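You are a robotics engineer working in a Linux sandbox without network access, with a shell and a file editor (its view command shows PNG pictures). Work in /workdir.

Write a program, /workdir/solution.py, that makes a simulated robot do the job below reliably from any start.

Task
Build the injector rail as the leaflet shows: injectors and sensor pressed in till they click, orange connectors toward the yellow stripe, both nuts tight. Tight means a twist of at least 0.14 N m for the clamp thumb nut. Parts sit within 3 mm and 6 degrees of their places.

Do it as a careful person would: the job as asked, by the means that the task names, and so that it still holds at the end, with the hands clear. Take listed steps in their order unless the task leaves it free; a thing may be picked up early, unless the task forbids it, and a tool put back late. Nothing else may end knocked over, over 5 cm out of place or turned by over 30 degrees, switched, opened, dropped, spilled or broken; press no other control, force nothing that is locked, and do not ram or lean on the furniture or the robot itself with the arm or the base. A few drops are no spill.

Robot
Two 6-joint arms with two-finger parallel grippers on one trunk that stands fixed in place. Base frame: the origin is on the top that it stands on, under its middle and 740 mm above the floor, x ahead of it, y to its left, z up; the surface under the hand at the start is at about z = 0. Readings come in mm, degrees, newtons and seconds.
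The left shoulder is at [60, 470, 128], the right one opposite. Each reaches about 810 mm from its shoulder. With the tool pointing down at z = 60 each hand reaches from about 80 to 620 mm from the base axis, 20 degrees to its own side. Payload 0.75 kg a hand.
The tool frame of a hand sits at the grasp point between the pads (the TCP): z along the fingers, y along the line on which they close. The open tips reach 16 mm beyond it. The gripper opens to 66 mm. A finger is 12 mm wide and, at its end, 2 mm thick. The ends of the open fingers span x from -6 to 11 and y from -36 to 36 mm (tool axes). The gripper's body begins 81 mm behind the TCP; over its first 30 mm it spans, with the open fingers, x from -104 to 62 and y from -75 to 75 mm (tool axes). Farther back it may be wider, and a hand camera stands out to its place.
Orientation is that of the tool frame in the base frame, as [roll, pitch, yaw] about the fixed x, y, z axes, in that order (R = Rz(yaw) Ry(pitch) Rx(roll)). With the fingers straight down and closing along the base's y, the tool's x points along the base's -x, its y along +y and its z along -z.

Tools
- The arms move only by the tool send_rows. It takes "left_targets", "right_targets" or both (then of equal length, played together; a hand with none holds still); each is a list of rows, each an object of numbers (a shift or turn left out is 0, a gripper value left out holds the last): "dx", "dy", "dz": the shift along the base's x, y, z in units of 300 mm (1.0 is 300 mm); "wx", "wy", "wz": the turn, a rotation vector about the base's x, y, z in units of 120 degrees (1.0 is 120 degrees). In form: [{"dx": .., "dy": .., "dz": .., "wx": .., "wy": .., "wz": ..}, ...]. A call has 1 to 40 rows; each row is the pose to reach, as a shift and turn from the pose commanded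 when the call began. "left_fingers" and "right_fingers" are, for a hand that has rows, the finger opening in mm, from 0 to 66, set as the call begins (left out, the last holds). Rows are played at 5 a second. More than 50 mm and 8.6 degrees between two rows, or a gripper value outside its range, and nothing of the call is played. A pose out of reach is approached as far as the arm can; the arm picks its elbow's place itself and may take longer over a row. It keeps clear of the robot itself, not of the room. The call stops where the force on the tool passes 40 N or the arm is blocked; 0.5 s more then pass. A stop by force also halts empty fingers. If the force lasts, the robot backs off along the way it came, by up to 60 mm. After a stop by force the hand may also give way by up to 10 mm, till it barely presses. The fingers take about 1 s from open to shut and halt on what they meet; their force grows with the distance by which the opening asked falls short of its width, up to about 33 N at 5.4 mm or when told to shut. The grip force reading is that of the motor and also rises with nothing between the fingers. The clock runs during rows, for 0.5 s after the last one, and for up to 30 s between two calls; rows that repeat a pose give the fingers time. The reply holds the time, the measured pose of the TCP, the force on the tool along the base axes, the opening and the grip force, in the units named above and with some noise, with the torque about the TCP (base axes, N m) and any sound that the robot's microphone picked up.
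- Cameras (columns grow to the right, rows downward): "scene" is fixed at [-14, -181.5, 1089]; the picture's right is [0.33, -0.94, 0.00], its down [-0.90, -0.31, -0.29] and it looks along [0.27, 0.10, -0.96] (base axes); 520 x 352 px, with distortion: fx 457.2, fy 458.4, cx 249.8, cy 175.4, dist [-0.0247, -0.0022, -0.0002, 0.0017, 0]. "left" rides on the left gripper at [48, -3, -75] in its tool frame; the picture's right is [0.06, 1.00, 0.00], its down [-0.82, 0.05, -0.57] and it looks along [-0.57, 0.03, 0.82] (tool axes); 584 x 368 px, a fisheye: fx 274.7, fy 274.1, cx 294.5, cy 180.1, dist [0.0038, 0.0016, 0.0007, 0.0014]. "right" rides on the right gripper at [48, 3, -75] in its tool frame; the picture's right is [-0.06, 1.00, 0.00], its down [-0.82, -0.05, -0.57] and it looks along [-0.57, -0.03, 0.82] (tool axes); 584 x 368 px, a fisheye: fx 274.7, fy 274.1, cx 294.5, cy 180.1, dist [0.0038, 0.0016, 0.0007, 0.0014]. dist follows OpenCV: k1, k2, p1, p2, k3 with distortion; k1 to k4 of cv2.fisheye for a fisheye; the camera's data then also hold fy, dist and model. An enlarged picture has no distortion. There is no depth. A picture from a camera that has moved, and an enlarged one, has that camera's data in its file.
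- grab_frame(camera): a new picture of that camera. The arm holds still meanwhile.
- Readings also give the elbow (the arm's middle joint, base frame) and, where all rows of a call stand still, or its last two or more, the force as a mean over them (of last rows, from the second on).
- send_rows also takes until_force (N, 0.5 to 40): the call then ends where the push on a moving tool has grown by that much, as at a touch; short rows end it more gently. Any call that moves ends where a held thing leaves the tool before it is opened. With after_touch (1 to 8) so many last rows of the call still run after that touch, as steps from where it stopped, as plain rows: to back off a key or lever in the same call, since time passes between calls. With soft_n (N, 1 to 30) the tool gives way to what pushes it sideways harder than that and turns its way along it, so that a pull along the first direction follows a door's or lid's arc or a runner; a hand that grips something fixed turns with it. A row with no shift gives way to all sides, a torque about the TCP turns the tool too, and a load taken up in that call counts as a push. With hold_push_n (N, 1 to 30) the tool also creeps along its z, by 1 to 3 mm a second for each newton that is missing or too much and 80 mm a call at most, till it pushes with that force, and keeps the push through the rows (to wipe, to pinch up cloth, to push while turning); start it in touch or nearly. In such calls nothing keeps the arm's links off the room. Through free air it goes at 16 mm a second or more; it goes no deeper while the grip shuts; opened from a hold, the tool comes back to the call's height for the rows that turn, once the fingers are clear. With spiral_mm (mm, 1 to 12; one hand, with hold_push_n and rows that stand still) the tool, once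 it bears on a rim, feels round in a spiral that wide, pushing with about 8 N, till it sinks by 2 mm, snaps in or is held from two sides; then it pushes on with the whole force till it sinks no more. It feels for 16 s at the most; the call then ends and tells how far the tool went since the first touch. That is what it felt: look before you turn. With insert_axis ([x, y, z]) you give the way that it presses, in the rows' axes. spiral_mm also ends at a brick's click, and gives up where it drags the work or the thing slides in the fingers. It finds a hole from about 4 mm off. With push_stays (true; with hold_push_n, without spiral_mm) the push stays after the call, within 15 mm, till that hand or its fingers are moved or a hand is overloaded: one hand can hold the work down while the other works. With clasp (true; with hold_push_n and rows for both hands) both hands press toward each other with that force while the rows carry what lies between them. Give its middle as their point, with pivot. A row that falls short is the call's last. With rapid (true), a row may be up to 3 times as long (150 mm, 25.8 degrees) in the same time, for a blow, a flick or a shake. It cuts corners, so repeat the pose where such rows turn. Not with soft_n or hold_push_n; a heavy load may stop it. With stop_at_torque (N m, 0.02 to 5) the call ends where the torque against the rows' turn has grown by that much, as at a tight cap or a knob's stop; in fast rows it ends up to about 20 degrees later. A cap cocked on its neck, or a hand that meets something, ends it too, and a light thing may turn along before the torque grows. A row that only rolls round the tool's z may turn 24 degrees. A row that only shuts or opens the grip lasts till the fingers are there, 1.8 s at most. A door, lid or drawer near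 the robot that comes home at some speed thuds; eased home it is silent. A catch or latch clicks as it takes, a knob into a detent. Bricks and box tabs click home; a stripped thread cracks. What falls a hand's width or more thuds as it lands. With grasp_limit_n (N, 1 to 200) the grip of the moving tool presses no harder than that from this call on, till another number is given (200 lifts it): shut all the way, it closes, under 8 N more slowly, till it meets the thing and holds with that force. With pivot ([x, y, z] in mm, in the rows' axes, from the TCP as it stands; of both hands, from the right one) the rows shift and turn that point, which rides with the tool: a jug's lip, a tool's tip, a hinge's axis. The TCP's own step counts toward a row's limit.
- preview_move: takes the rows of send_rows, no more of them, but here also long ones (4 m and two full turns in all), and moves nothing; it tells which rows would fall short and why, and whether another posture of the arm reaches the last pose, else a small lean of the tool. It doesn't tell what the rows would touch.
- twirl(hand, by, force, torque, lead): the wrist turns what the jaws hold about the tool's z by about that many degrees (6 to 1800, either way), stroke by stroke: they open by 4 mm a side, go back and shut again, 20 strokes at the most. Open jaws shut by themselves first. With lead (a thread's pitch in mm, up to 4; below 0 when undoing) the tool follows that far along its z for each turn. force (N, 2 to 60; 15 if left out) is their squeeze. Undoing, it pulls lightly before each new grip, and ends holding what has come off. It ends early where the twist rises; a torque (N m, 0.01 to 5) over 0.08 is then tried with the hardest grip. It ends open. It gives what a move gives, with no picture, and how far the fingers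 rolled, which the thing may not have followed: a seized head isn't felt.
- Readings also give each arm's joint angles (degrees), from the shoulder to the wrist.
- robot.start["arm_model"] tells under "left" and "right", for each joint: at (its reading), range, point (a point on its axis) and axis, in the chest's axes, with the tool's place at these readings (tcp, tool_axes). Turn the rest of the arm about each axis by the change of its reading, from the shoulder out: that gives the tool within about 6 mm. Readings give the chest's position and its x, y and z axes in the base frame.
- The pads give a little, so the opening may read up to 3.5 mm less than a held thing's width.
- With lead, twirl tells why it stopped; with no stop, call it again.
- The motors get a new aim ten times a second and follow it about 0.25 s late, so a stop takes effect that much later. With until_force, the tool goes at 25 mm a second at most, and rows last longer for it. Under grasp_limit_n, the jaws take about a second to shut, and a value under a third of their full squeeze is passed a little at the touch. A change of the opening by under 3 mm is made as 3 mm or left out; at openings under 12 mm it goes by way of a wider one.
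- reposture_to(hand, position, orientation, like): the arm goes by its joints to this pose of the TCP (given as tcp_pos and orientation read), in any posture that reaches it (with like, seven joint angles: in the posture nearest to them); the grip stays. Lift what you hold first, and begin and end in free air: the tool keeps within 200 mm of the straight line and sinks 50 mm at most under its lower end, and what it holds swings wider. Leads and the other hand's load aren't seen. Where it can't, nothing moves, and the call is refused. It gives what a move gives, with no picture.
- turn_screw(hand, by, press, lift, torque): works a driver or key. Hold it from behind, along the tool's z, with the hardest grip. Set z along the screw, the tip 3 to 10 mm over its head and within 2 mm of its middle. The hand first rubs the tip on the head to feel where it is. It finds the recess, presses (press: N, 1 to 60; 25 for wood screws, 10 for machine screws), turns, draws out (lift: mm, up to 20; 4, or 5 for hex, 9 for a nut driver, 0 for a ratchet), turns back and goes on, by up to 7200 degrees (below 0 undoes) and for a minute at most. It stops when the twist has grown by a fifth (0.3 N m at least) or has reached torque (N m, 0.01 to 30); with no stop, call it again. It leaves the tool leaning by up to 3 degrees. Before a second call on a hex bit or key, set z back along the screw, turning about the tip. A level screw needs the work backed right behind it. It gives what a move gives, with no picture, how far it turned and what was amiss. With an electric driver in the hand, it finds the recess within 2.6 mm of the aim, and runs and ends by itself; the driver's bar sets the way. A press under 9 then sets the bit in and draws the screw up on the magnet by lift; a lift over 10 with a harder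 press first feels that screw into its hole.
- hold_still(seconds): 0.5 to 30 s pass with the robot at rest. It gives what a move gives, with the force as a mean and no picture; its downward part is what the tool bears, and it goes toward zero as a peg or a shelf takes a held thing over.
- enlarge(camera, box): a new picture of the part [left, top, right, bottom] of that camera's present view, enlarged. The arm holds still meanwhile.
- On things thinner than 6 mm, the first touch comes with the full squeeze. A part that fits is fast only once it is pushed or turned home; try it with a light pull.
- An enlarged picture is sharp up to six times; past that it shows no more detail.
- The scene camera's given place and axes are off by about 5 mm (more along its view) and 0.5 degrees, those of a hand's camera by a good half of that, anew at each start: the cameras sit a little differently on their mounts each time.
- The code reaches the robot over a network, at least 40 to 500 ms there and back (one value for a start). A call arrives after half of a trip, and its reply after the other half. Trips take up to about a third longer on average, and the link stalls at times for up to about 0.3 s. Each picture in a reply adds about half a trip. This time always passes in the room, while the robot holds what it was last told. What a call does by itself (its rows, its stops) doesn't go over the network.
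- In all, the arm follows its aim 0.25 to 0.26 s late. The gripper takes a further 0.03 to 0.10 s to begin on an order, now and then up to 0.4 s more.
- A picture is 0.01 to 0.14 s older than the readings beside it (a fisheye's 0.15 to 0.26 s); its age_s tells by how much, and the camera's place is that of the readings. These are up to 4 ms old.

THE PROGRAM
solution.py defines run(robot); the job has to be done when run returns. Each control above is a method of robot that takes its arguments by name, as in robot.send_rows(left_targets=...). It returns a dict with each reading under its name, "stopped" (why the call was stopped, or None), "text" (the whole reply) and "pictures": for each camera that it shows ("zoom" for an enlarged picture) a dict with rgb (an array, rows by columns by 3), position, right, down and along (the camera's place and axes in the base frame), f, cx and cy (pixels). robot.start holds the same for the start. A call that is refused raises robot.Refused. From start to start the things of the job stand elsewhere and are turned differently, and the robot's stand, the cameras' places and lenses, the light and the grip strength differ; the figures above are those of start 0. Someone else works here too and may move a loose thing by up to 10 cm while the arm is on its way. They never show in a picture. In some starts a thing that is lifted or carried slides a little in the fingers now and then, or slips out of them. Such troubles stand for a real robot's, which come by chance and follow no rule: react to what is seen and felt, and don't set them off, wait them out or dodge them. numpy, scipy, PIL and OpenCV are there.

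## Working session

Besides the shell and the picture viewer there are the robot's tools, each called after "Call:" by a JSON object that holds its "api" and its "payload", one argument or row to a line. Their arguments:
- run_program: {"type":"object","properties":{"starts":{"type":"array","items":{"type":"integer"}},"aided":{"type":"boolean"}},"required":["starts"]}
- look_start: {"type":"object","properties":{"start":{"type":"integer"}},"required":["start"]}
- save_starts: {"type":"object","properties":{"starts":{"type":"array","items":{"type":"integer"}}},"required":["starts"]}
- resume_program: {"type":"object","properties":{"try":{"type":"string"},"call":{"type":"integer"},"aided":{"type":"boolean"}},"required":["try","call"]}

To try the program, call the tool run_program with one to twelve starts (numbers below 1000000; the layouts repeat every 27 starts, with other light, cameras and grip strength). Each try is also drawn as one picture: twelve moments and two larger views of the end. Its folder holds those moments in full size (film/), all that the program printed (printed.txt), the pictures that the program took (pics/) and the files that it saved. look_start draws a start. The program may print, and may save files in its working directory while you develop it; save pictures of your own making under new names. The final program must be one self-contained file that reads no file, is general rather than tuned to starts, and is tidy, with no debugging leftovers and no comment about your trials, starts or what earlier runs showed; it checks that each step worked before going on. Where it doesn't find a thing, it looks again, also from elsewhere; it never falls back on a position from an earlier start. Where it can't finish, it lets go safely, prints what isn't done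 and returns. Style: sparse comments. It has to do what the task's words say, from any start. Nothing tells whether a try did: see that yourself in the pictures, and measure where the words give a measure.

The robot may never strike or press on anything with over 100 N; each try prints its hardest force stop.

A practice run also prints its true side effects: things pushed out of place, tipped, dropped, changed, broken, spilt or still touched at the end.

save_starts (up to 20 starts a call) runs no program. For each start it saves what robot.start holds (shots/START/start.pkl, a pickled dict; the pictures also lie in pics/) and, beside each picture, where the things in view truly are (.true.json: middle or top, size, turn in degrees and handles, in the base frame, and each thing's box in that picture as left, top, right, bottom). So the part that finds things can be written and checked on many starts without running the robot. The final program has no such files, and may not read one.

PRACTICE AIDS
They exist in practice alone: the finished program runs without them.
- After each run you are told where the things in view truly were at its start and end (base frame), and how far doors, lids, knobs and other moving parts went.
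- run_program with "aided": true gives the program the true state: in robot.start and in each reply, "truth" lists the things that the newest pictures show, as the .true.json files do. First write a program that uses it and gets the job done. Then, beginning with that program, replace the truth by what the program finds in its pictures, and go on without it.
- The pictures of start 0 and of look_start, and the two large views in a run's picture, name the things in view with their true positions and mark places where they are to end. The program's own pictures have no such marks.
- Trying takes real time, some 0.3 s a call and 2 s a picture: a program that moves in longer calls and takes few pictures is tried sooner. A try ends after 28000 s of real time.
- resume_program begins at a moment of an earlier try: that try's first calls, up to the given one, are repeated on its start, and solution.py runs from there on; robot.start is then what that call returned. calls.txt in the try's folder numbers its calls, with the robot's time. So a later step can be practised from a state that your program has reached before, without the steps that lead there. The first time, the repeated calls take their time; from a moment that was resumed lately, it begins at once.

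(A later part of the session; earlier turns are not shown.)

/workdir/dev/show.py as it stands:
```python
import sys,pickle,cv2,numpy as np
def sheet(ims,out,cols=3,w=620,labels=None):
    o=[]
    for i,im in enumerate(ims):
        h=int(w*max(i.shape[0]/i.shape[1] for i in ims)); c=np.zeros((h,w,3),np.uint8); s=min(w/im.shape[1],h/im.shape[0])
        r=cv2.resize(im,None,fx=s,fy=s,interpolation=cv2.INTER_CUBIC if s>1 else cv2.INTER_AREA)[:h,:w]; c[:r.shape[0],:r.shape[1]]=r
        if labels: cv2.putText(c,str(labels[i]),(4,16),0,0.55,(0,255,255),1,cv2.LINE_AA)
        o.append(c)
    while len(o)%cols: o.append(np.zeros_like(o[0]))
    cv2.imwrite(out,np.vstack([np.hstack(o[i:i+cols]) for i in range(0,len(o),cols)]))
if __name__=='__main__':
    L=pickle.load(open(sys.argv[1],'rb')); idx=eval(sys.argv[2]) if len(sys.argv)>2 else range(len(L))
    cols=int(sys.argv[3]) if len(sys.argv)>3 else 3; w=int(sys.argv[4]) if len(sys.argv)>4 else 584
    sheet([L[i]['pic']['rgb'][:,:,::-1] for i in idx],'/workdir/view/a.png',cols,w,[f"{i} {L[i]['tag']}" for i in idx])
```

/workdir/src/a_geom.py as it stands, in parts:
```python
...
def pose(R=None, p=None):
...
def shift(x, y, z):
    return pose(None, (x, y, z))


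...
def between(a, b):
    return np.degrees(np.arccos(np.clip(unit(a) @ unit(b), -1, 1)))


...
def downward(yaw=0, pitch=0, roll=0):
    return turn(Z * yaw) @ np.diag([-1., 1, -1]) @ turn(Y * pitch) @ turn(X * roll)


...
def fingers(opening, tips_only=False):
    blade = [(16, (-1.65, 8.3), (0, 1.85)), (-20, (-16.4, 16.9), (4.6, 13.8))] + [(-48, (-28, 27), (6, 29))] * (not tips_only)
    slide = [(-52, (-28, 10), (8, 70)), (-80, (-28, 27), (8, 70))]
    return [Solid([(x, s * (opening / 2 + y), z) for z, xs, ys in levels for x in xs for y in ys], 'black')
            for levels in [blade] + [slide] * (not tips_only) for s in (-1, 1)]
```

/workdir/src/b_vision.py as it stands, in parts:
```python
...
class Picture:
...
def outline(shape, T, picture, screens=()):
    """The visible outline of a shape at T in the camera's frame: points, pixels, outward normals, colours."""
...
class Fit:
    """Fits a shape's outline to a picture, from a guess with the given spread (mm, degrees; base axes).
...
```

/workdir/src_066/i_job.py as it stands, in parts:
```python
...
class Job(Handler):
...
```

```bash
cd /workdir/dev; cat ed.py; cat lib.py; sed -n 1,60p t43.py; ls ../runs/066_start42/pics | head -30; grep -n "fingers" ../runs/066_*/out.txt
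```

```text
def sub(path, a, b, n=1):
    path = '/workdir/src/' + path
    s = open(path).read(); assert s.count(a) == n, (path, a, s.count(a)); open(path, 'w').write(s.replace(a, b))
def between_marks(path, a, b, new):
    path = '/workdir/src/' + path
    s = open(path).read(); assert s.count(a) == 1, (a, s.count(a)); i = s.index(a); j = s.index(b, i + 1) if b else len(s)
    open(path, 'w').write(s[:i] + new + s[j:])
import glob, pickle, json, os, sys
exec(compile(''.join(open(f).read() for f in sorted(glob.glob('/workdir/src/[a-z]_*.py'))), 'src', 'exec'))
np.set_printoptions(precision=2, suppress=True, linewidth=200)
def log(*a): pass
def dump(*a): return 0
from show import sheet
def survey(path):
    d = pickle.load(open(path, 'rb')); ps = []
    for p in d['pictures']:
        P = Picture(p['data']); P.pose = p['pose']; P.tag = p['tag']; ps.append(P)
    truth = []
    for t in [t for ts in d['truth'] for t in ts]:
        if not any(u['name'] == t['name'] and norm(np.subtract(u['centre'], t['centre'])) < 5 for u in truth): truth.append(t)
    return ps, truth, d['rail']
def crop(P, p, size, out=240):
    c = apply(inv(P.pose), p); u = P.project(c)[0]; h = size / 2 * P.f / norm(c)
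    M = np.array([[out / 2 / h, 0, out / 2 - u[0] * out / 2 / h], [0, out / 2 / h, out / 2 - u[1] * out / 2 / h]])
    return cv2.warpAffine(P.rgb[:, :, ::-1], M, (out, out), flags=cv2.INTER_CUBIC)
import types, time
def job(run, step=None):
    run = sorted(glob.glob(f'/workdir/runs/{run}'))[-1]; s = int(run.split('start')[1].split('_')[0]) % 27
    J = Job(types.SimpleNamespace(start=pickle.load(open(f'/workdir/shots/{s}/start.pkl', 'rb'))))
    path = sorted(glob.glob(run + '/step*.pkl'))[-1] if step is None else run + '/step%02d.pkl' % step
    x, P, J.fitted, things, arms = pickle.load(open(path, 'rb')); J.things = J.of('wall')
    for k, T, seat in things:
        if k == 'wall': continue
        t = Thing(k, T); J.things.append(t); t.seat = seat
    J.rail = J.of('rail')[0]; J.cal = Calibration(J.arms, J.rail); J.cal.x, J.cal.P = x, P; J.cal.publish(); J.reshape(); J.surveyed = True; J.place_wall()
    return J
def picture(run, n):
    d = pickle.load(open(glob.glob(f'/workdir/runs/{run}/dbg/{n:03d}_*.pkl')[0], 'rb')); P = Picture(d['data']); P.pose = d['pose']; return P, d
from t39 import *
base=list(SHAPES['rail'])
top=box((-108,146),(-16.85,16.85),(RAIL_TOP-.1,RAIL_TOP),'red')
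body=box((-108,146),(-16.85,16.85),(4,RAIL_TOP))
variants={'old':base,'both':base+[top],'top':[body,top]+base[1:]}
acc={}
for name,k,kind,J,arm,T,point in cases(sys.argv[1],int(sys.argv[2])):
    if kind not in sys.argv[3]: continue
    row=''
    for v,shape in variants.items():
        SHAPES['rail']=shape; J.reshape()
        try: f=J.sight_rail(arm,point,guess=T,spread=(2,2,1.2,.5,.5,.6))
        except Trouble: continue
        d=difference(inv(T)@f.T,np.eye(4),point); sh=getattr(f,'shares',{})
        for c,x in sh.items(): acc.setdefault((kind,str(c)),{}).setdefault(v,[]).append(x)
        row+=' | %.2f red %.1f lit %4.1f %s'%(f.score,sh.get('red',-1),sh.get('lit',-1),' '.join('%4.1f'%v for v in d[:3]))
    if kind=='sensor': print(name[4:],k,kind[:3],row)
for key in sorted(acc): print(key,{v:'%.2f'%np.mean(x) for v,x in acc[key].items()})
000_left.json
000_left.png
000_right.json
000_right.png
000_scene.json
000_scene.png
004_scene.json
004_scene.png
005_zoom.json
005_zoom.png
008_left.json
008_left.png
009_zoom.json
009_zoom.png
011_zoom.json
011_zoom.png
014_zoom.json
014_zoom.png
016_zoom.json
016_zoom.png
019_zoom.json
019_zoom.png
021_zoom.json
021_zoom.png
022_zoom.json
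022_zoom.png
026_right.json
026_right.png
027_zoom.json
027_zoom.png
../runs/066_start27/out.txt:7:left fingers 0.6545454545454545 [ 1.34  0.16  1.19 -0.02  0.03 -0.03]
../runs/066_start27/out.txt:15:right fingers 0.7443946188340808 [-0.84 -1.96  0.68 -0.02 -0.03  0.06]
../runs/066_start28/out.txt:3:left fingers 0.7847533632286996 [-1.53 -0.54  0.95 -0.02 -0.03  0.08]
../runs/066_start28/out.txt:11:right fingers 0.7117903930131004 [-1.13  0.23 -2.28 -0.07 -0.03  0.09]
../runs/066_start29/out.txt:3:left fingers 0.755656108597285 [-0.34 -0.65  2.09 -0.04 -0.    0.14]
../runs/066_start29/out.txt:9:right fingers 0.7510917030567685 [ 2.02 -3.31 -0.44  0.06  0.04 -0.07]
../runs/066_start30/out.txt:3:left fingers 0.7363636363636363 [ 2.4   1.74  0.15 -0.07  0.08 -0.11]
../runs/066_start30/out.txt:11:right fingers 0.7625570776255708 [-0.23 -1.6   2.49 -0.02 -0.01 -0.17]
../runs/066_start33/out.txt:15:left fingers 0.7577092511013216 [-0.07  1.72 -1.2  -0.08  0.01  0.03]
../runs/066_start33/out.txt:20:right fingers 0.7577092511013216 [-0.27  1.67 -1.34 -0.07 -0.03  0.13]
../runs/066_start35/out.txt:5:left fingers 0.7899543378995434 [ 0.1  -3.92  2.39  0.03  0.01 -0.06]
../runs/066_start35/out.txt:13:right fingers 0.7086956521739131 [ 1.44 -1.82 -1.4   0.    0.02  0.04]
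../runs/066_start37/out.txt:3:left fingers 0.7201834862385321 [ 1.54  0.64  1.61 -0.04  0.04  0.17]
../runs/066_start37/out.txt:9:right fingers 0.5422885572139303 [-0.47  0.27  8.81 -0.01  0.01 -0.21]
../runs/066_start40/out.txt:7:left fingers 0.7014218009478673 [-0.27  1.83  5.17 -0.06 -0.01  0.17]
../runs/066_start40/out.txt:15:right fingers 0.75 [ 0.15 -0.13 -1.12 -0.06 -0.01  0.07]
../runs/066_start42/out.txt:3:left fingers 0.683982683982684 [-2.76 -0.1  -4.41 -0.04 -0.07  0.09]
../runs/066_start42/out.txt:11:right fingers 0.5336322869955157 [ 1.35 -5.41  1.44  0.09  0.04 -0.07]
../runs/066_start42/out.txt:332:TROUBLE Trouble('the seal is not in the fingers')
../runs/066_start50/out.txt:3:left fingers 0.7555555555555554 [ 0.5   1.24 -1.05 -0.06  0.04 -0.15]
../runs/066_start50/out.txt:11:right fingers 0.7741935483870968 [ 1.34 -2.81  4.42  0.03  0.03 -0.1 ]
../runs/066_start51/out.txt:7:left fingers 0.6814159292035398 [ 2.94 -1.73 -2.22  0.03  0.09 -0.1 ]
../runs/066_start51/out.txt:19:right fingers 0.7324561403508771 [ 1.07 -1.25 -0.87 -0.    0.01  0.08]
../runs/066_start53/out.txt:3:left fingers 0.7222222222222222 [-0.61  3.93  3.67 -0.11 -0.03  0.19]
../runs/066_start53/out.txt:12:right fingers 0.7410714285714286 [-0.3  -0.8   0.24 -0.01 -0.02  0.09]
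../runs/066_start53/out.txt:347:TROUBLE Trouble('the injector sits badly in the fingers')
```

```bash
cd /workdir/dev; cat > t45.py <<'E'
from lib import *
from PIL import Image
def load(path):
    d=json.load(open(path)); d['rgb']=np.array(Image.open(path[:-5]+'.png').convert('RGB')); return Picture(d)
for run in sorted(glob.glob('/workdir/runs/066_*')+glob.glob('/workdir/runs/057_*')):
    s=int(run.split('start')[1])%27
    st=pickle.load(open(f'/workdir/shots/{s}/start.pkl','rb'))
    zs=sorted(glob.glob(run+'/pics/0[0-9][0-9]_zoom.json'))
    J=Job(types.SimpleNamespace(start=st))
    done=set()
    for z in zs:
        d=json.load(open(z)); p=np.array(d['position'])
        for arm in J.arms:
            if arm.side in done: continue
            park=pose(downward(),(270,470*arm.sign,260))@arm.bracket
            if norm(park[:3,3]-p)<25 and between(park[:3,2],np.array(d['along']))<6:
                done.add(arm.side); P=load(z); P.pose=arm.bracket; row=''
                for dz in (0,-5,5):
                    T=shift(0,0,dz)
                    for reach in (8,1.5):
                        f=Fit(fingers(66,True),T,P,reach=reach,spread=(4,4,4,.3,.3,.3)); T=f.T
                    row+=' | %.2f %s'%(f.score,np.array2string(T[:3,3],precision=1))
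                print(run[-11:],arm.side,os.path.basename(z),row)
E
python3 t45.py
```

```text
057_start12 left 005_zoom.json  | 0.76 [ 0.6 -1.2 -1.3] | 0.76 [ 0.6 -1.2 -1.3] | 0.76 [ 0.6 -1.2 -1.3]
057_start12 right 020_zoom.json  | 0.80 [ 1.3  4.2 -4.3] | 0.81 [ 1.3  4.2 -4.3] | 0.54 [ 0.   3.1 -0.4]
057_start14 right 027_zoom.json  | 0.73 [-0.5 -1.  -1.5] | 0.73 [-0.5 -1.  -1.5] | 0.73 [-0.5 -1.  -1.5]
057_start16 left 005_zoom.json  | 0.74 [ 0.  -0.8 -0.1] | 0.74 [ 0.  -0.8 -0.1] | 0.74 [ 0.  -0.8 -0.1]
057_start16 right 022_zoom.json  | 0.79 [ 3.   2.4 -2. ] | 0.80 [ 3.   2.4 -2. ] | 0.53 [1.1 4.1 3.8]
057_start18 left 024_zoom.json  | 0.68 [-6.  -0.5  4.3] | 0.51 [-2.6 -3.4 -6.1] | 0.68 [-6.  -0.5  4.3]
057_start18 right 040_zoom.json  | 0.78 [-0.1  3.5 -1.1] | 0.78 [-0.1  3.5 -1.1] | 0.78 [-0.1  3.5 -1.1]
057_start21 right 023_zoom.json  | 0.79 [ 3.1 -0.7 -6. ] | 0.79 [ 3.2 -0.7 -6.1] | 0.77 [ 3.1 -0.7 -6. ]
057_start23 left 004_zoom.json  | 0.77 [ 2.7 -0.  -2.6] | 0.77 [ 2.7 -0.  -2.6] | 0.50 [ 0.9 -1.5  2.8]
057_start23 right 021_zoom.json  | 0.77 [-0.  -0.4 -4.9] | 0.78 [-0.  -0.4 -4.9] | 0.76 [-0.  -0.4 -4.8]
057_start25 left 005_zoom.json  | 0.53 [ 4.1  0.2 -1.7] | 0.79 [ 5.4 -1.1 -5.9] | 0.35 [1.2 2.5 5.1]
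057_start25 right 022_zoom.json  | 0.73 [-0.  -3.1  0.9] | 0.51 [ 1.3 -1.7 -3.3] | 0.74 [-0.  -3.1  0.9]
057_start26 left 005_zoom.json  | 0.77 [-1.2  0.2 -3. ] | 0.76 [-1.2  0.2 -3. ] | 0.76 [-1.2  0.2 -3. ]
057_start26 right 024_zoom.json  | 0.79 [-0.3  1.9 -5.5] | 0.79 [-0.3  1.9 -5.5] | 0.51 [-2.   3.5 -0.7]
/057_start4 left 004_zoom.json  | 0.72 [-5.3  1.9  3.9] | 0.57 [-2.1 -1.2 -5.8] | 0.72 [-5.3  1.9  3.9]
/057_start4 right 021_zoom.json  | 0.74 [ 1.7 -0.5  0.1] | 0.74 [ 1.7 -0.5  0. ] | 0.74 [ 1.7 -0.5  0.1]
/057_start5 left 005_zoom.json  | 0.78 [ 0.5 -1.4 -0.8] | 0.78 [ 0.5 -1.4 -0.8] | 0.78 [ 0.5 -1.4 -0.8]
/057_start5 right 022_zoom.json  | 0.74 [-0.7  1.3 -0.3] | 0.74 [-0.7  1.3 -0.2] | 0.74 [-0.7  1.3 -0.3]
/057_start6 left 021_zoom.json  | 0.73 [-1.9 -2.5  0.5] | 0.74 [-1.9 -2.5  0.4] | 0.73 [-1.9 -2.5  0.4]
/057_start6 right 043_zoom.json  | 0.75 [-1.7  0.7 -1.1] | 0.75 [-1.7  0.7 -1.1] | 0.75 [-1.7  0.7 -1. ]
/057_start7 left 004_zoom.json  | 0.73 [-0.9 -1.3  0.5] | 0.73 [-0.9 -1.3  0.5] | 0.73 [-0.9 -1.3  0.5]
/057_start7 right 021_zoom.json  | 0.79 [ 3.2  1.3 -5.9] | 0.81 [ 3.2  1.2 -6. ] | 0.47 [0.9 3.3 1.1]
066_start27 right 032_zoom.json  | 0.74 [-0.8  0.9 -1.6] | 0.74 [-0.8  0.9 -1.7] | 0.74 [-0.8  0.9 -1.7]
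066_start28 left 005_zoom.json  | 0.79 [ 0.5  1.5 -1.6] | 0.79 [ 0.5  1.5 -1.6] | 0.56 [-0.7  0.5  2.1]
066_start28 right 022_zoom.json  | 0.71 [-0.2  1.2  2.7] | 0.56 [ 3.5  3.9 -6.6] | 0.70 [-0.3  1.2  2.7]
066_start29 left 005_zoom.json  | 0.75 [ 0.5 -0.7 -2. ] | 0.75 [ 0.5 -0.7 -2. ] | 0.75 [ 0.5 -0.7 -2. ]
066_start29 right 019_zoom.json  | 0.74 [-2.7 -1.9 -0.9] | 0.75 [-2.7 -1.9 -0.9] | 0.75 [-2.7 -1.9 -0.9]
066_start30 left 005_zoom.json  | 0.75 [ 1.1 -2.2  1. ] | 0.75 [ 1.1 -2.2  1. ] | 0.74 [ 1.1 -2.1  1. ]
066_start30 right 022_zoom.json  | 0.76 [ 0.1  0.1 -2.7] | 0.76 [ 0.1  0.1 -2.7] | 0.75 [ 0.1  0.1 -2.7]
066_start33 left 021_zoom.json  | 0.76 [ 1.5 -0.6  2.4] | 0.47 [ 0.5 -0.7 -3.3] | 0.76 [ 1.5 -0.6  2.4]
066_start33 right 042_zoom.json  | 0.75 [0.2 0.8 2.6] | 0.76 [0.3 0.7 2.6] | 0.76 [0.2 0.8 2.6]
066_start35 right 024_zoom.json  | 0.71 [-1.8 -1.6  0.1] | 0.70 [-1.8 -1.6  0. ] | 0.70 [-1.8 -1.6  0.1]
066_start37 left 005_zoom.json  | 0.72 [ 1.7 -2.1 -1.1] | 0.73 [ 1.7 -2.1 -1.1] | 0.46 [ 0.  -0.4  4.2]
066_start37 right 019_zoom.json  | 0.54 [ 5.5  0.6 -7. ] | 0.47 [ 4.  -3.7 -2.3] | 0.29 [1.3 3.6 3.7]
066_start40 right 027_zoom.json  | 0.75 [-1.  -0.1  0.2] | 0.74 [-1.  -0.1  0.2] | 0.74 [-1.  -0.1  0.2]
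066_start42 left 005_zoom.json  | 0.68 [-3.1  2.   4. ] | 0.50 [ 0.2 -0.6 -4.1] | 0.68 [-3.1  2.   4. ]
066_start42 right 022_zoom.json  | 0.70 [-6.9  0.9  3.6] | 0.52 [-2.8 -1.5 -5.4] | 0.71 [-6.9  0.9  3.7]
066_start50 left 004_zoom.json  | 0.74 [ 1.1 -1.2  1.4] | 0.75 [ 1.1 -1.2  1.4] | 0.75 [ 1.1 -1.2  1.5]
066_start50 right 021_zoom.json  | 0.77 [ 0.5 -0.8 -5.8] | 0.77 [ 0.5 -0.8 -5.8] | 0.50 [-1.  -2.2 -1.4]
066_start51 right 027_zoom.json  | 0.73 [-1.7 -1.8  0.2] | 0.73 [-1.6 -1.7  0.2] | 0.73 [-1.6 -1.8  0.2]
066_start53 left 005_zoom.json  | 0.71 [ 5.   0.5 -0.7] | 0.71 [ 5.   0.5 -0.7] | 0.48 [3.9 1.6 2.5]
066_start53 right 025_zoom.json  | 0.73 [-0.4  0.8 -0.1] | 0.73 [-0.4  0.8 -0.1] | 0.73 [-0.4  0.8 -0.1]
```

```bash
cd /workdir/dev; sed -i 's/for dz in (0,-5,5):/for dz in (0,-5,5,-10,10):/; s/T=shift(0,0,dz)/T=shift(*dz*P.pose[:3,2])/' t45.py; python3 t45.py | cut -c1-190
```

```text
057_start12 left 005_zoom.json  | 0.76 [ 0.6 -1.2 -1.3] | 0.76 [ 0.6 -1.2 -1.3] | 0.53 [-1.1 -2.7  3.7] | 0.62 [  3.8  -4.5 -11.5] | 0.51 [-1.7 -3.2  5.6]
057_start12 right 020_zoom.json  | 0.80 [ 1.3  4.2 -4.3] | 0.80 [ 1.3  4.2 -4.3] | 0.52 [-0.7  2.3  1.9] | 0.80 [ 1.3  4.2 -4.3] | 0.51 [-0.9  2.1  2.5]
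057_start14 right 027_zoom.json  | 0.73 [-0.5 -1.  -1.5] | 0.73 [-0.5 -1.  -1.5] | 0.72 [-0.5 -1.  -1.4] | 0.68 [  2.7   2.3 -11.5] | 0.49 [-2.2  0.4  3.6]
057_start16 left 005_zoom.json  | 0.74 [ 0.  -0.8 -0.1] | 0.74 [ 0.  -0.8 -0.2] | 0.74 [ 0.  -0.8 -0.1] | 0.56 [  3.2  -4.  -10.3] | 0.51 [-1.8 -2.3  5.1]
057_start16 right 022_zoom.json  | 0.79 [ 3.   2.4 -2. ] | 0.80 [ 3.   2.4 -2. ] | 0.52 [1.1 4.1 3.7] | 0.58 [ 4.4  1.  -6.7] | 0.36 [-1.6 -1.1  9.5]
057_start18 left 024_zoom.json  | 0.68 [-6.  -0.5  4.3] | 0.51 [-2.6 -3.4 -6. ] | 0.68 [-6.  -0.5  4.4] | 0.62 [  0.6  -0.6 -14.9] | 0.68 [-6.  -0.5  4.3]
057_start18 right 040_zoom.json  | 0.78 [-0.1  3.5 -1.1] | 0.78 [-0.1  3.5 -1.2] | 0.78 [-0.1  3.5 -1.1] | 0.58 [ 3.6  1.  -9.8] | 0.53 [-1.8  5.1  3.8]
057_start21 right 023_zoom.json  | 0.79 [ 3.1 -0.7 -6. ] | 0.78 [ 3.2 -0.7 -6.1] | 0.56 [ 2.1  0.2 -2.8] | 0.78 [ 3.2 -0.7 -6.1] | 0.33 [-2.8  3.3  8.8]
057_start23 left 004_zoom.json  | 0.77 [ 2.7 -0.  -2.6] | 0.78 [ 2.7 -0.  -2.6] | 0.50 [ 0.9 -1.5  2.7] | 0.78 [ 2.7 -0.  -2.6] | 0.34 [-1.5  3.3  7.6]
057_start23 right 021_zoom.json  | 0.77 [-0.  -0.4 -4.9] | 0.78 [-0.  -0.4 -4.9] | 0.76 [-0.  -0.4 -4.8] | 0.77 [-0.  -0.4 -4.9] | 0.49 [-2.1  1.3  1. ]
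057_start25 left 005_zoom.json  | 0.53 [ 4.1  0.2 -1.7] | 0.78 [ 5.4 -1.1 -5.9] | 0.35 [1.2 2.6 5.3] | 0.79 [ 5.4 -1.1 -5.9] | 0.34 [-0.3  3.9  9.3]
057_start25 right 022_zoom.json  | 0.73 [-0.  -3.1  0.9] | 0.68 [ 3.1  0.2 -9. ] | 0.74 [-0.  -3.1  0.9] | 0.68 [ 3.1  0.2 -9. ] | 0.50 [-2.4 -1.4  7.9]
057_start26 left 005_zoom.json  | 0.77 [-1.2  0.2 -3. ] | 0.76 [-1.2  0.2 -3. ] | 0.76 [-1.2  0.2 -3. ] | 0.58 [  2.4  -2.7 -12. ] | 0.50 [-3.  -1.3  2.1]
057_start26 right 024_zoom.json  | 0.79 [-0.3  1.9 -5.5] | 0.79 [-0.3  1.9 -5.5] | 0.52 [-2.   3.4 -0.8] | 0.79 [-0.3  1.9 -5.5] | 0.35 [-6.5 -2.5  8.3]
/057_start4 left 004_zoom.json  | 0.72 [-5.3  1.9  3.9] | 0.57 [-1.   4.2 -5.4] | 0.72 [-5.3  1.9  3.9] | 0.55 [-1.7  4.2 -9.2] | 0.72 [-5.3  1.9  3.9]
/057_start4 right 021_zoom.json  | 0.74 [ 1.7 -0.5  0.1] | 0.75 [ 1.7 -0.5  0.1] | 0.74 [ 1.7 -0.5  0.1] | 0.54 [ 5.2  2.4 -9.3] | 0.47 [-0.3 -2.4  6.3]
/057_start5 left 005_zoom.json  | 0.78 [ 0.5 -1.4 -0.8] | 0.77 [ 0.5 -1.4 -0.8] | 0.77 [ 0.5 -1.4 -0.7] | 0.58 [  4.2  -4.3 -10.3] | 0.52 [-2.  -3.7  6.8]
/057_start5 right 022_zoom.json  | 0.74 [-0.7  1.3 -0.3] | 0.74 [-0.7  1.3 -0.2] | 0.74 [-0.7  1.3 -0.3] | 0.58 [ 3.   4.1 -9.4] | 0.73 [-0.7  1.4 -0.2]
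/057_start6 left 021_zoom.json  | 0.73 [-1.9 -2.5  0.5] | 0.74 [-1.9 -2.5  0.5] | 0.74 [-1.9 -2.5  0.5] | 0.58 [ 2.  -5.2 -8.7] | 0.73 [-1.9 -2.5  0.5]
/057_start6 right 043_zoom.json  | 0.75 [-1.7  0.7 -1.1] | 0.75 [-1.7  0.7 -1.1] | 0.75 [-1.7  0.7 -1. ] | 0.56 [  2.3  -1.9 -10.4] | 0.52 [-3.   1.8  2.8]
/057_start7 left 004_zoom.json  | 0.73 [-0.9 -1.3  0.5] | 0.73 [-0.9 -1.3  0.5] | 0.73 [-0.9 -1.3  0.5] | 0.58 [ 2.7 -4.2 -8.8] | 0.73 [-0.9 -1.3  0.5]
/057_start7 right 021_zoom.json  | 0.79 [ 3.2  1.3 -5.9] | 0.81 [ 3.2  1.2 -6. ] | 0.44 [0.8 3.4 1.3] | 0.82 [ 3.2  1.2 -5.9] | 0.31 [-2.9 -3.7  9. ]
066_start27 right 032_zoom.json  | 0.74 [-0.8  0.9 -1.6] | 0.74 [-0.8  0.9 -1.7] | 0.74 [-0.8  0.9 -1.7] | 0.57 [  2.8   3.7 -10.7] | 0.52 [-2.5  2.3  3.3]
066_start28 left 005_zoom.json  | 0.79 [ 0.5  1.5 -1.6] | 0.80 [ 0.5  1.5 -1.6] | 0.58 [-1.1  0.2  3.2] | 0.56 [  4.   -1.4 -10.7] | 0.52 [-2.2 -0.7  6.4]
066_start28 right 022_zoom.json  | 0.71 [-0.2  1.2  2.7] | 0.57 [ 3.5  3.9 -6.6] | 0.71 [-0.3  1.2  2.7] | 0.56 [ 3.5  3.9 -6.6] | 0.71 [-0.3  1.2  2.7]
066_start29 left 005_zoom.json  | 0.75 [ 0.5 -0.7 -2. ] | 0.75 [ 0.5 -0.7 -2. ] | 0.75 [ 0.5 -0.7 -2. ] | 0.59 [  4.4   1.9 -11.6] | 0.51 [-1.2 -2.2  3. ]
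066_start29 right 019_zoom.json  | 0.74 [-2.7 -1.9 -0.9] | 0.75 [-2.7 -1.9 -0.9] | 0.75 [-2.7 -1.9 -0.9] | 0.57 [ 0.8  0.8 -9.1] | 0.50 [-4.2 -3.3  3.5]
066_start30 left 005_zoom.json  | 0.75 [ 1.1 -2.2  1. ] | 0.75 [ 1.1 -2.1  1. ] | 0.75 [ 1.1 -2.1  1. ] | 0.56 [ 4.7 -5.  -8.7] | 0.52 [-0.3 -3.5  5.4]
066_start30 right 022_zoom.json  | 0.76 [ 0.1  0.1 -2.7] | 0.76 [ 0.1  0.1 -2.7] | 0.76 [ 0.1  0.2 -2.7] | 0.59 [  3.7   2.9 -11.6] | 0.75 [ 0.1  0.1 -2.7]
066_start33 left 021_zoom.json  | 0.76 [ 1.5 -0.6  2.4] | 0.54 [ 3.1  0.9 -2.9] | 0.76 [ 1.5 -0.6  2.3] | 0.68 [ 4.7 -3.7 -8.1] | 0.51 [-1.1 -2.8 10.5]
066_start33 right 042_zoom.json  | 0.75 [0.2 0.8 2.6] | 0.56 [ 2.1 -0.9 -3.5] | 0.76 [0.2 0.8 2.6] | 0.59 [ 3.5  3.9 -8.2] | 0.50 [-1.8  2.5  8.9]
066_start35 right 024_zoom.json  | 0.71 [-1.8 -1.6  0.1] | 0.58 [  1.4   1.5 -10. ] | 0.70 [-1.8 -1.6  0.1] | 0.59 [  1.4   1.6 -10. ] | 0.51 [-3.5 -0.3  5. ]
066_start37 left 005_zoom.json  | 0.72 [ 1.7 -2.1 -1.1] | 0.72 [ 1.7 -2.  -1.2] | 0.46 [ 0.  -0.4  4.1] | 0.49 [  5.    1.2 -11.9] | 0.41 [-0.8  0.4  6.8]
066_start37 right 019_zoom.json  | 0.54 [ 5.5  0.6 -7. ] | 0.82 [  6.7  -0.6 -10.7] | 0.30 [1.1 3.7 4. ] | 0.82 [  6.7  -0.6 -10.8] | 0.32 [ 0.1 -6.8  6.6]
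066_start40 right 027_zoom.json  | 0.75 [-1.  -0.1  0.2] | 0.74 [-1.  -0.1  0.2] | 0.75 [-1.  -0.1  0.2] | 0.56 [ 2.5  2.6 -8.6] | 0.55 [-2.9  1.4  5.8]
066_start42 left 005_zoom.json  | 0.68 [-3.1  2.   4. ] | 0.50 [ 0.2 -0.6 -4.2] | 0.68 [-3.1  2.   4. ] | 0.50 [ 0.1 -0.6 -4.2] | 0.68 [-3.1  2.   4. ]
066_start42 right 022_zoom.json  | 0.70 [-6.9  0.9  3.6] | 0.51 [-2.8 -1.5 -5.4] | 0.71 [-6.9  0.9  3.7] | 0.74 [ -0.1   1.1 -15.7] | 0.71 [-6.9  0.9  3.7]
066_start50 left 004_zoom.json  | 0.74 [ 1.1 -1.2  1.4] | 0.75 [ 1.1 -1.2  1.4] | 0.75 [ 1.1 -1.2  1.4] | 0.65 [ 4.4 -4.3 -8.9] | 0.50 [-1.4  1.1  9. ]
066_start50 right 021_zoom.json  | 0.77 [ 0.5 -0.8 -5.8] | 0.77 [ 0.5 -0.8 -5.8] | 0.47 [-1.4 -2.6 -0.3] | 0.78 [ 0.5 -0.8 -5.8] | 0.35 [-5.3  3.   8.3]
066_start51 right 027_zoom.json  | 0.73 [-1.7 -1.8  0.2] | 0.73 [-1.6 -1.7  0.3] | 0.73 [-1.6 -1.8  0.2] | 0.61 [ 1.6  1.5 -9.9] | 0.51 [-3.2 -0.6  4.7]
066_start53 left 005_zoom.json  | 0.71 [ 5.   0.5 -0.7] | 0.71 [ 5.   0.5 -0.7] | 0.48 [ 3.6 -0.6  3.3] | 0.45 [ 4.   0.5 -6.3] | 0.36 [ 3.1 -1.1  5.2]
066_start53 right 025_zoom.json  | 0.73 [-0.4  0.8 -0.1] | 0.73 [-0.4  0.8 -0.1] | 0.73 [-0.4  0.8 -0.1] | 0.56 [ 3.2  3.6 -9.4] | 0.74 [-0.4  0.8 -0.1]
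```

```bash
cd /workdir; ls runs/066_start42 | head -40; head -c 900 runs/066_start42/calls.txt; cat runs/066_start42/pics/000_right.json; python3 - <<'E'
import pickle,numpy as np,sys
sys.path.insert(0,'dev')
import os; os.chdir('dev')
from lib import *
for s in range(8):
    st=pickle.load(open(f'/workdir/shots/{s}/start.pkl','rb'))
    J=Job(types.SimpleNamespace(start=st))
    print(s,[ (a.bracket[:3,3],a.bracket[:3,2]) for a in J.arms])
E
```

```text
calls.txt
dbg
film
film.png
out.txt
pics
printed.txt
solution.py
step00.pkl
step01.pkl
step02.pkl
step03.pkl
1 4.0 s send_rows
2 7.3 s send_rows
3 7.4 s grab_frame
4 8.0 s enlarge
5 12.5 s send_rows
6 12.6 s grab_frame
7 13.0 s enlarge
8 15.6 s send_rows
9 15.8 s enlarge
10 19.7 s send_rows
11 19.8 s enlarge
12 23.9 s send_rows
13 24.1 s enlarge
14 31.8 s send_rows
15 31.9 s enlarge
16 36.0 s send_rows
17 36.2 s enlarge
18 36.6 s enlarge
19 43.9 s send_rows
20 47.8 s send_rows
21 48.0 s grab_frame
22 48.3 s enlarge
23 51.0 s send_rows
24 51.1 s enlarge
25 55.1 s send_rows
26 55.3 s enlarge
27 59.4 s send_rows
28 59.5 s enlarge
29 67.4 s send_rows
30 67.5 s enlarge
31 71.7 s send_rows
32 71.8 s enlarge
33 74.9 s send_rows
34 75.0 s grab_frame
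35 75.4 s enlarge
36 75.8 s enlarge
37 76.1 s enlarge
38 76.6 s enlarge
39 77.2 s enlarge
40 77.5 s enlarge
41 77.9 s enlarge
42 81.0 s send_rows
43 81.1 s grab_frame
44 81.7 s enlarge
45 82.1 s enlarge
46 82.5 s enlarge
47 86.2 s send_rows
48 86.3 s grab_f{"position": [309.0, -217.8, 297.1], "right": [0.0587, 0.9982, -0.0082], "down": [0.821, -0.0435, 0.5694], "along": [0.568, -0.0402, -0.8221], "f": 274.7, "cx": 294.5, "cy": 180.1, "fy": 274.1, "dist": [0.0038, 0.0016, 0.0007, 0.0014], "model": "fisheye", "age_s": 0.197}0 [(array([ 47.22,  -2.59, -75.8 ]), array([-0.57,  0.04,  0.82])), (array([ 47.83,   2.55, -76.29]), array([-0.57, -0.03,  0.82]))]
1 [(array([ 47.6 ,  -2.47, -75.97]), array([-0.57,  0.04,  0.82])), (array([ 48.76,   2.66, -76.02]), array([-0.58, -0.03,  0.82]))]
2 [(array([ 46.86,  -3.25, -75.84]), array([-0.57,  0.04,  0.82])), (array([ 47.7 ,   2.87, -76.27]), array([-0.57, -0.03,  0.82]))]
3 [(array([ 47.63,  -3.27, -75.49]), array([-0.57,  0.03,  0.82])), (array([ 47.46,   2.65, -76.33]), array([-0.57, -0.03,  0.82]))]
4 [(array([ 47.63,  -1.85, -75.77]), array([-0.57,  0.03,  0.82])), (array([ 47.76,   2.7 , -76.78]), array([-0.57, -0.04,  0.82]))]
5 [(array([ 48.36,  -2.9 , -75.8 ]), array([-0.57,  0.03,  0.82])), (array([ 47.19,   2.95, -76.6 ]), array([-0.57, -0.04,  0.82]))]
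6 [(array([ 47.92,  -2.66, -75.81]), array([-0.57,  0.03,  0.82])), (array([ 46.99,   3.15, -76.38]), array([-0.57, -0.03,  0.82]))]
7 [(array([ 47.16,  -3.54, -75.8 ]), array([-0.57,  0.03,  0.82])), (array([ 47.66,   3.21, -76.79]), array([-0.58, -0.03,  0.82]))]
```

```bash
cd /workdir/dev; cat > t46.py <<'E'
from lib import *
from PIL import Image
def load(path):
    d=json.load(open(path)); d['rgb']=np.array(Image.open(path[:-5]+'.png').convert('RGB')); return Picture(d)
ims=[]
for run,z,offs in (('066_start42','022',[(-6.9,.9,3.6),(-.1,1.1,-15.7)]),('066_start37','019',[(6.7,-.6,-10.7),(5.5,.6,-7)])):
    s=int(run.split('start')[1])%27
    J=Job(types.SimpleNamespace(start=pickle.load(open(f'/workdir/shots/{s}/start.pkl','rb')))); arm=J.arms[1]
    P=load(f'/workdir/runs/{run}/pics/{z}_zoom.json'); P.pose=arm.bracket
    for o in offs:
        f=Fit(fingers(66,True),shift(*o),P,reach=1.5,spread=(4,4,4,.3,.3,.3))
        im=np.ascontiguousarray(P.rgb[:,:,::-1])
        for x,y in outline(fingers(66,True),inv(P.pose)@f.T,P)[1]: cv2.circle(im,(int(x),int(y)),1,(0,255,255),-1)
        ims.append(cv2.resize(im,(600,600)))
cv2.imwrite('/workdir/view/a.png',np.vstack([np.hstack(ims[:2]),np.hstack(ims[2:])]))
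E
python3 t46.py
```

```text
(no output)
```

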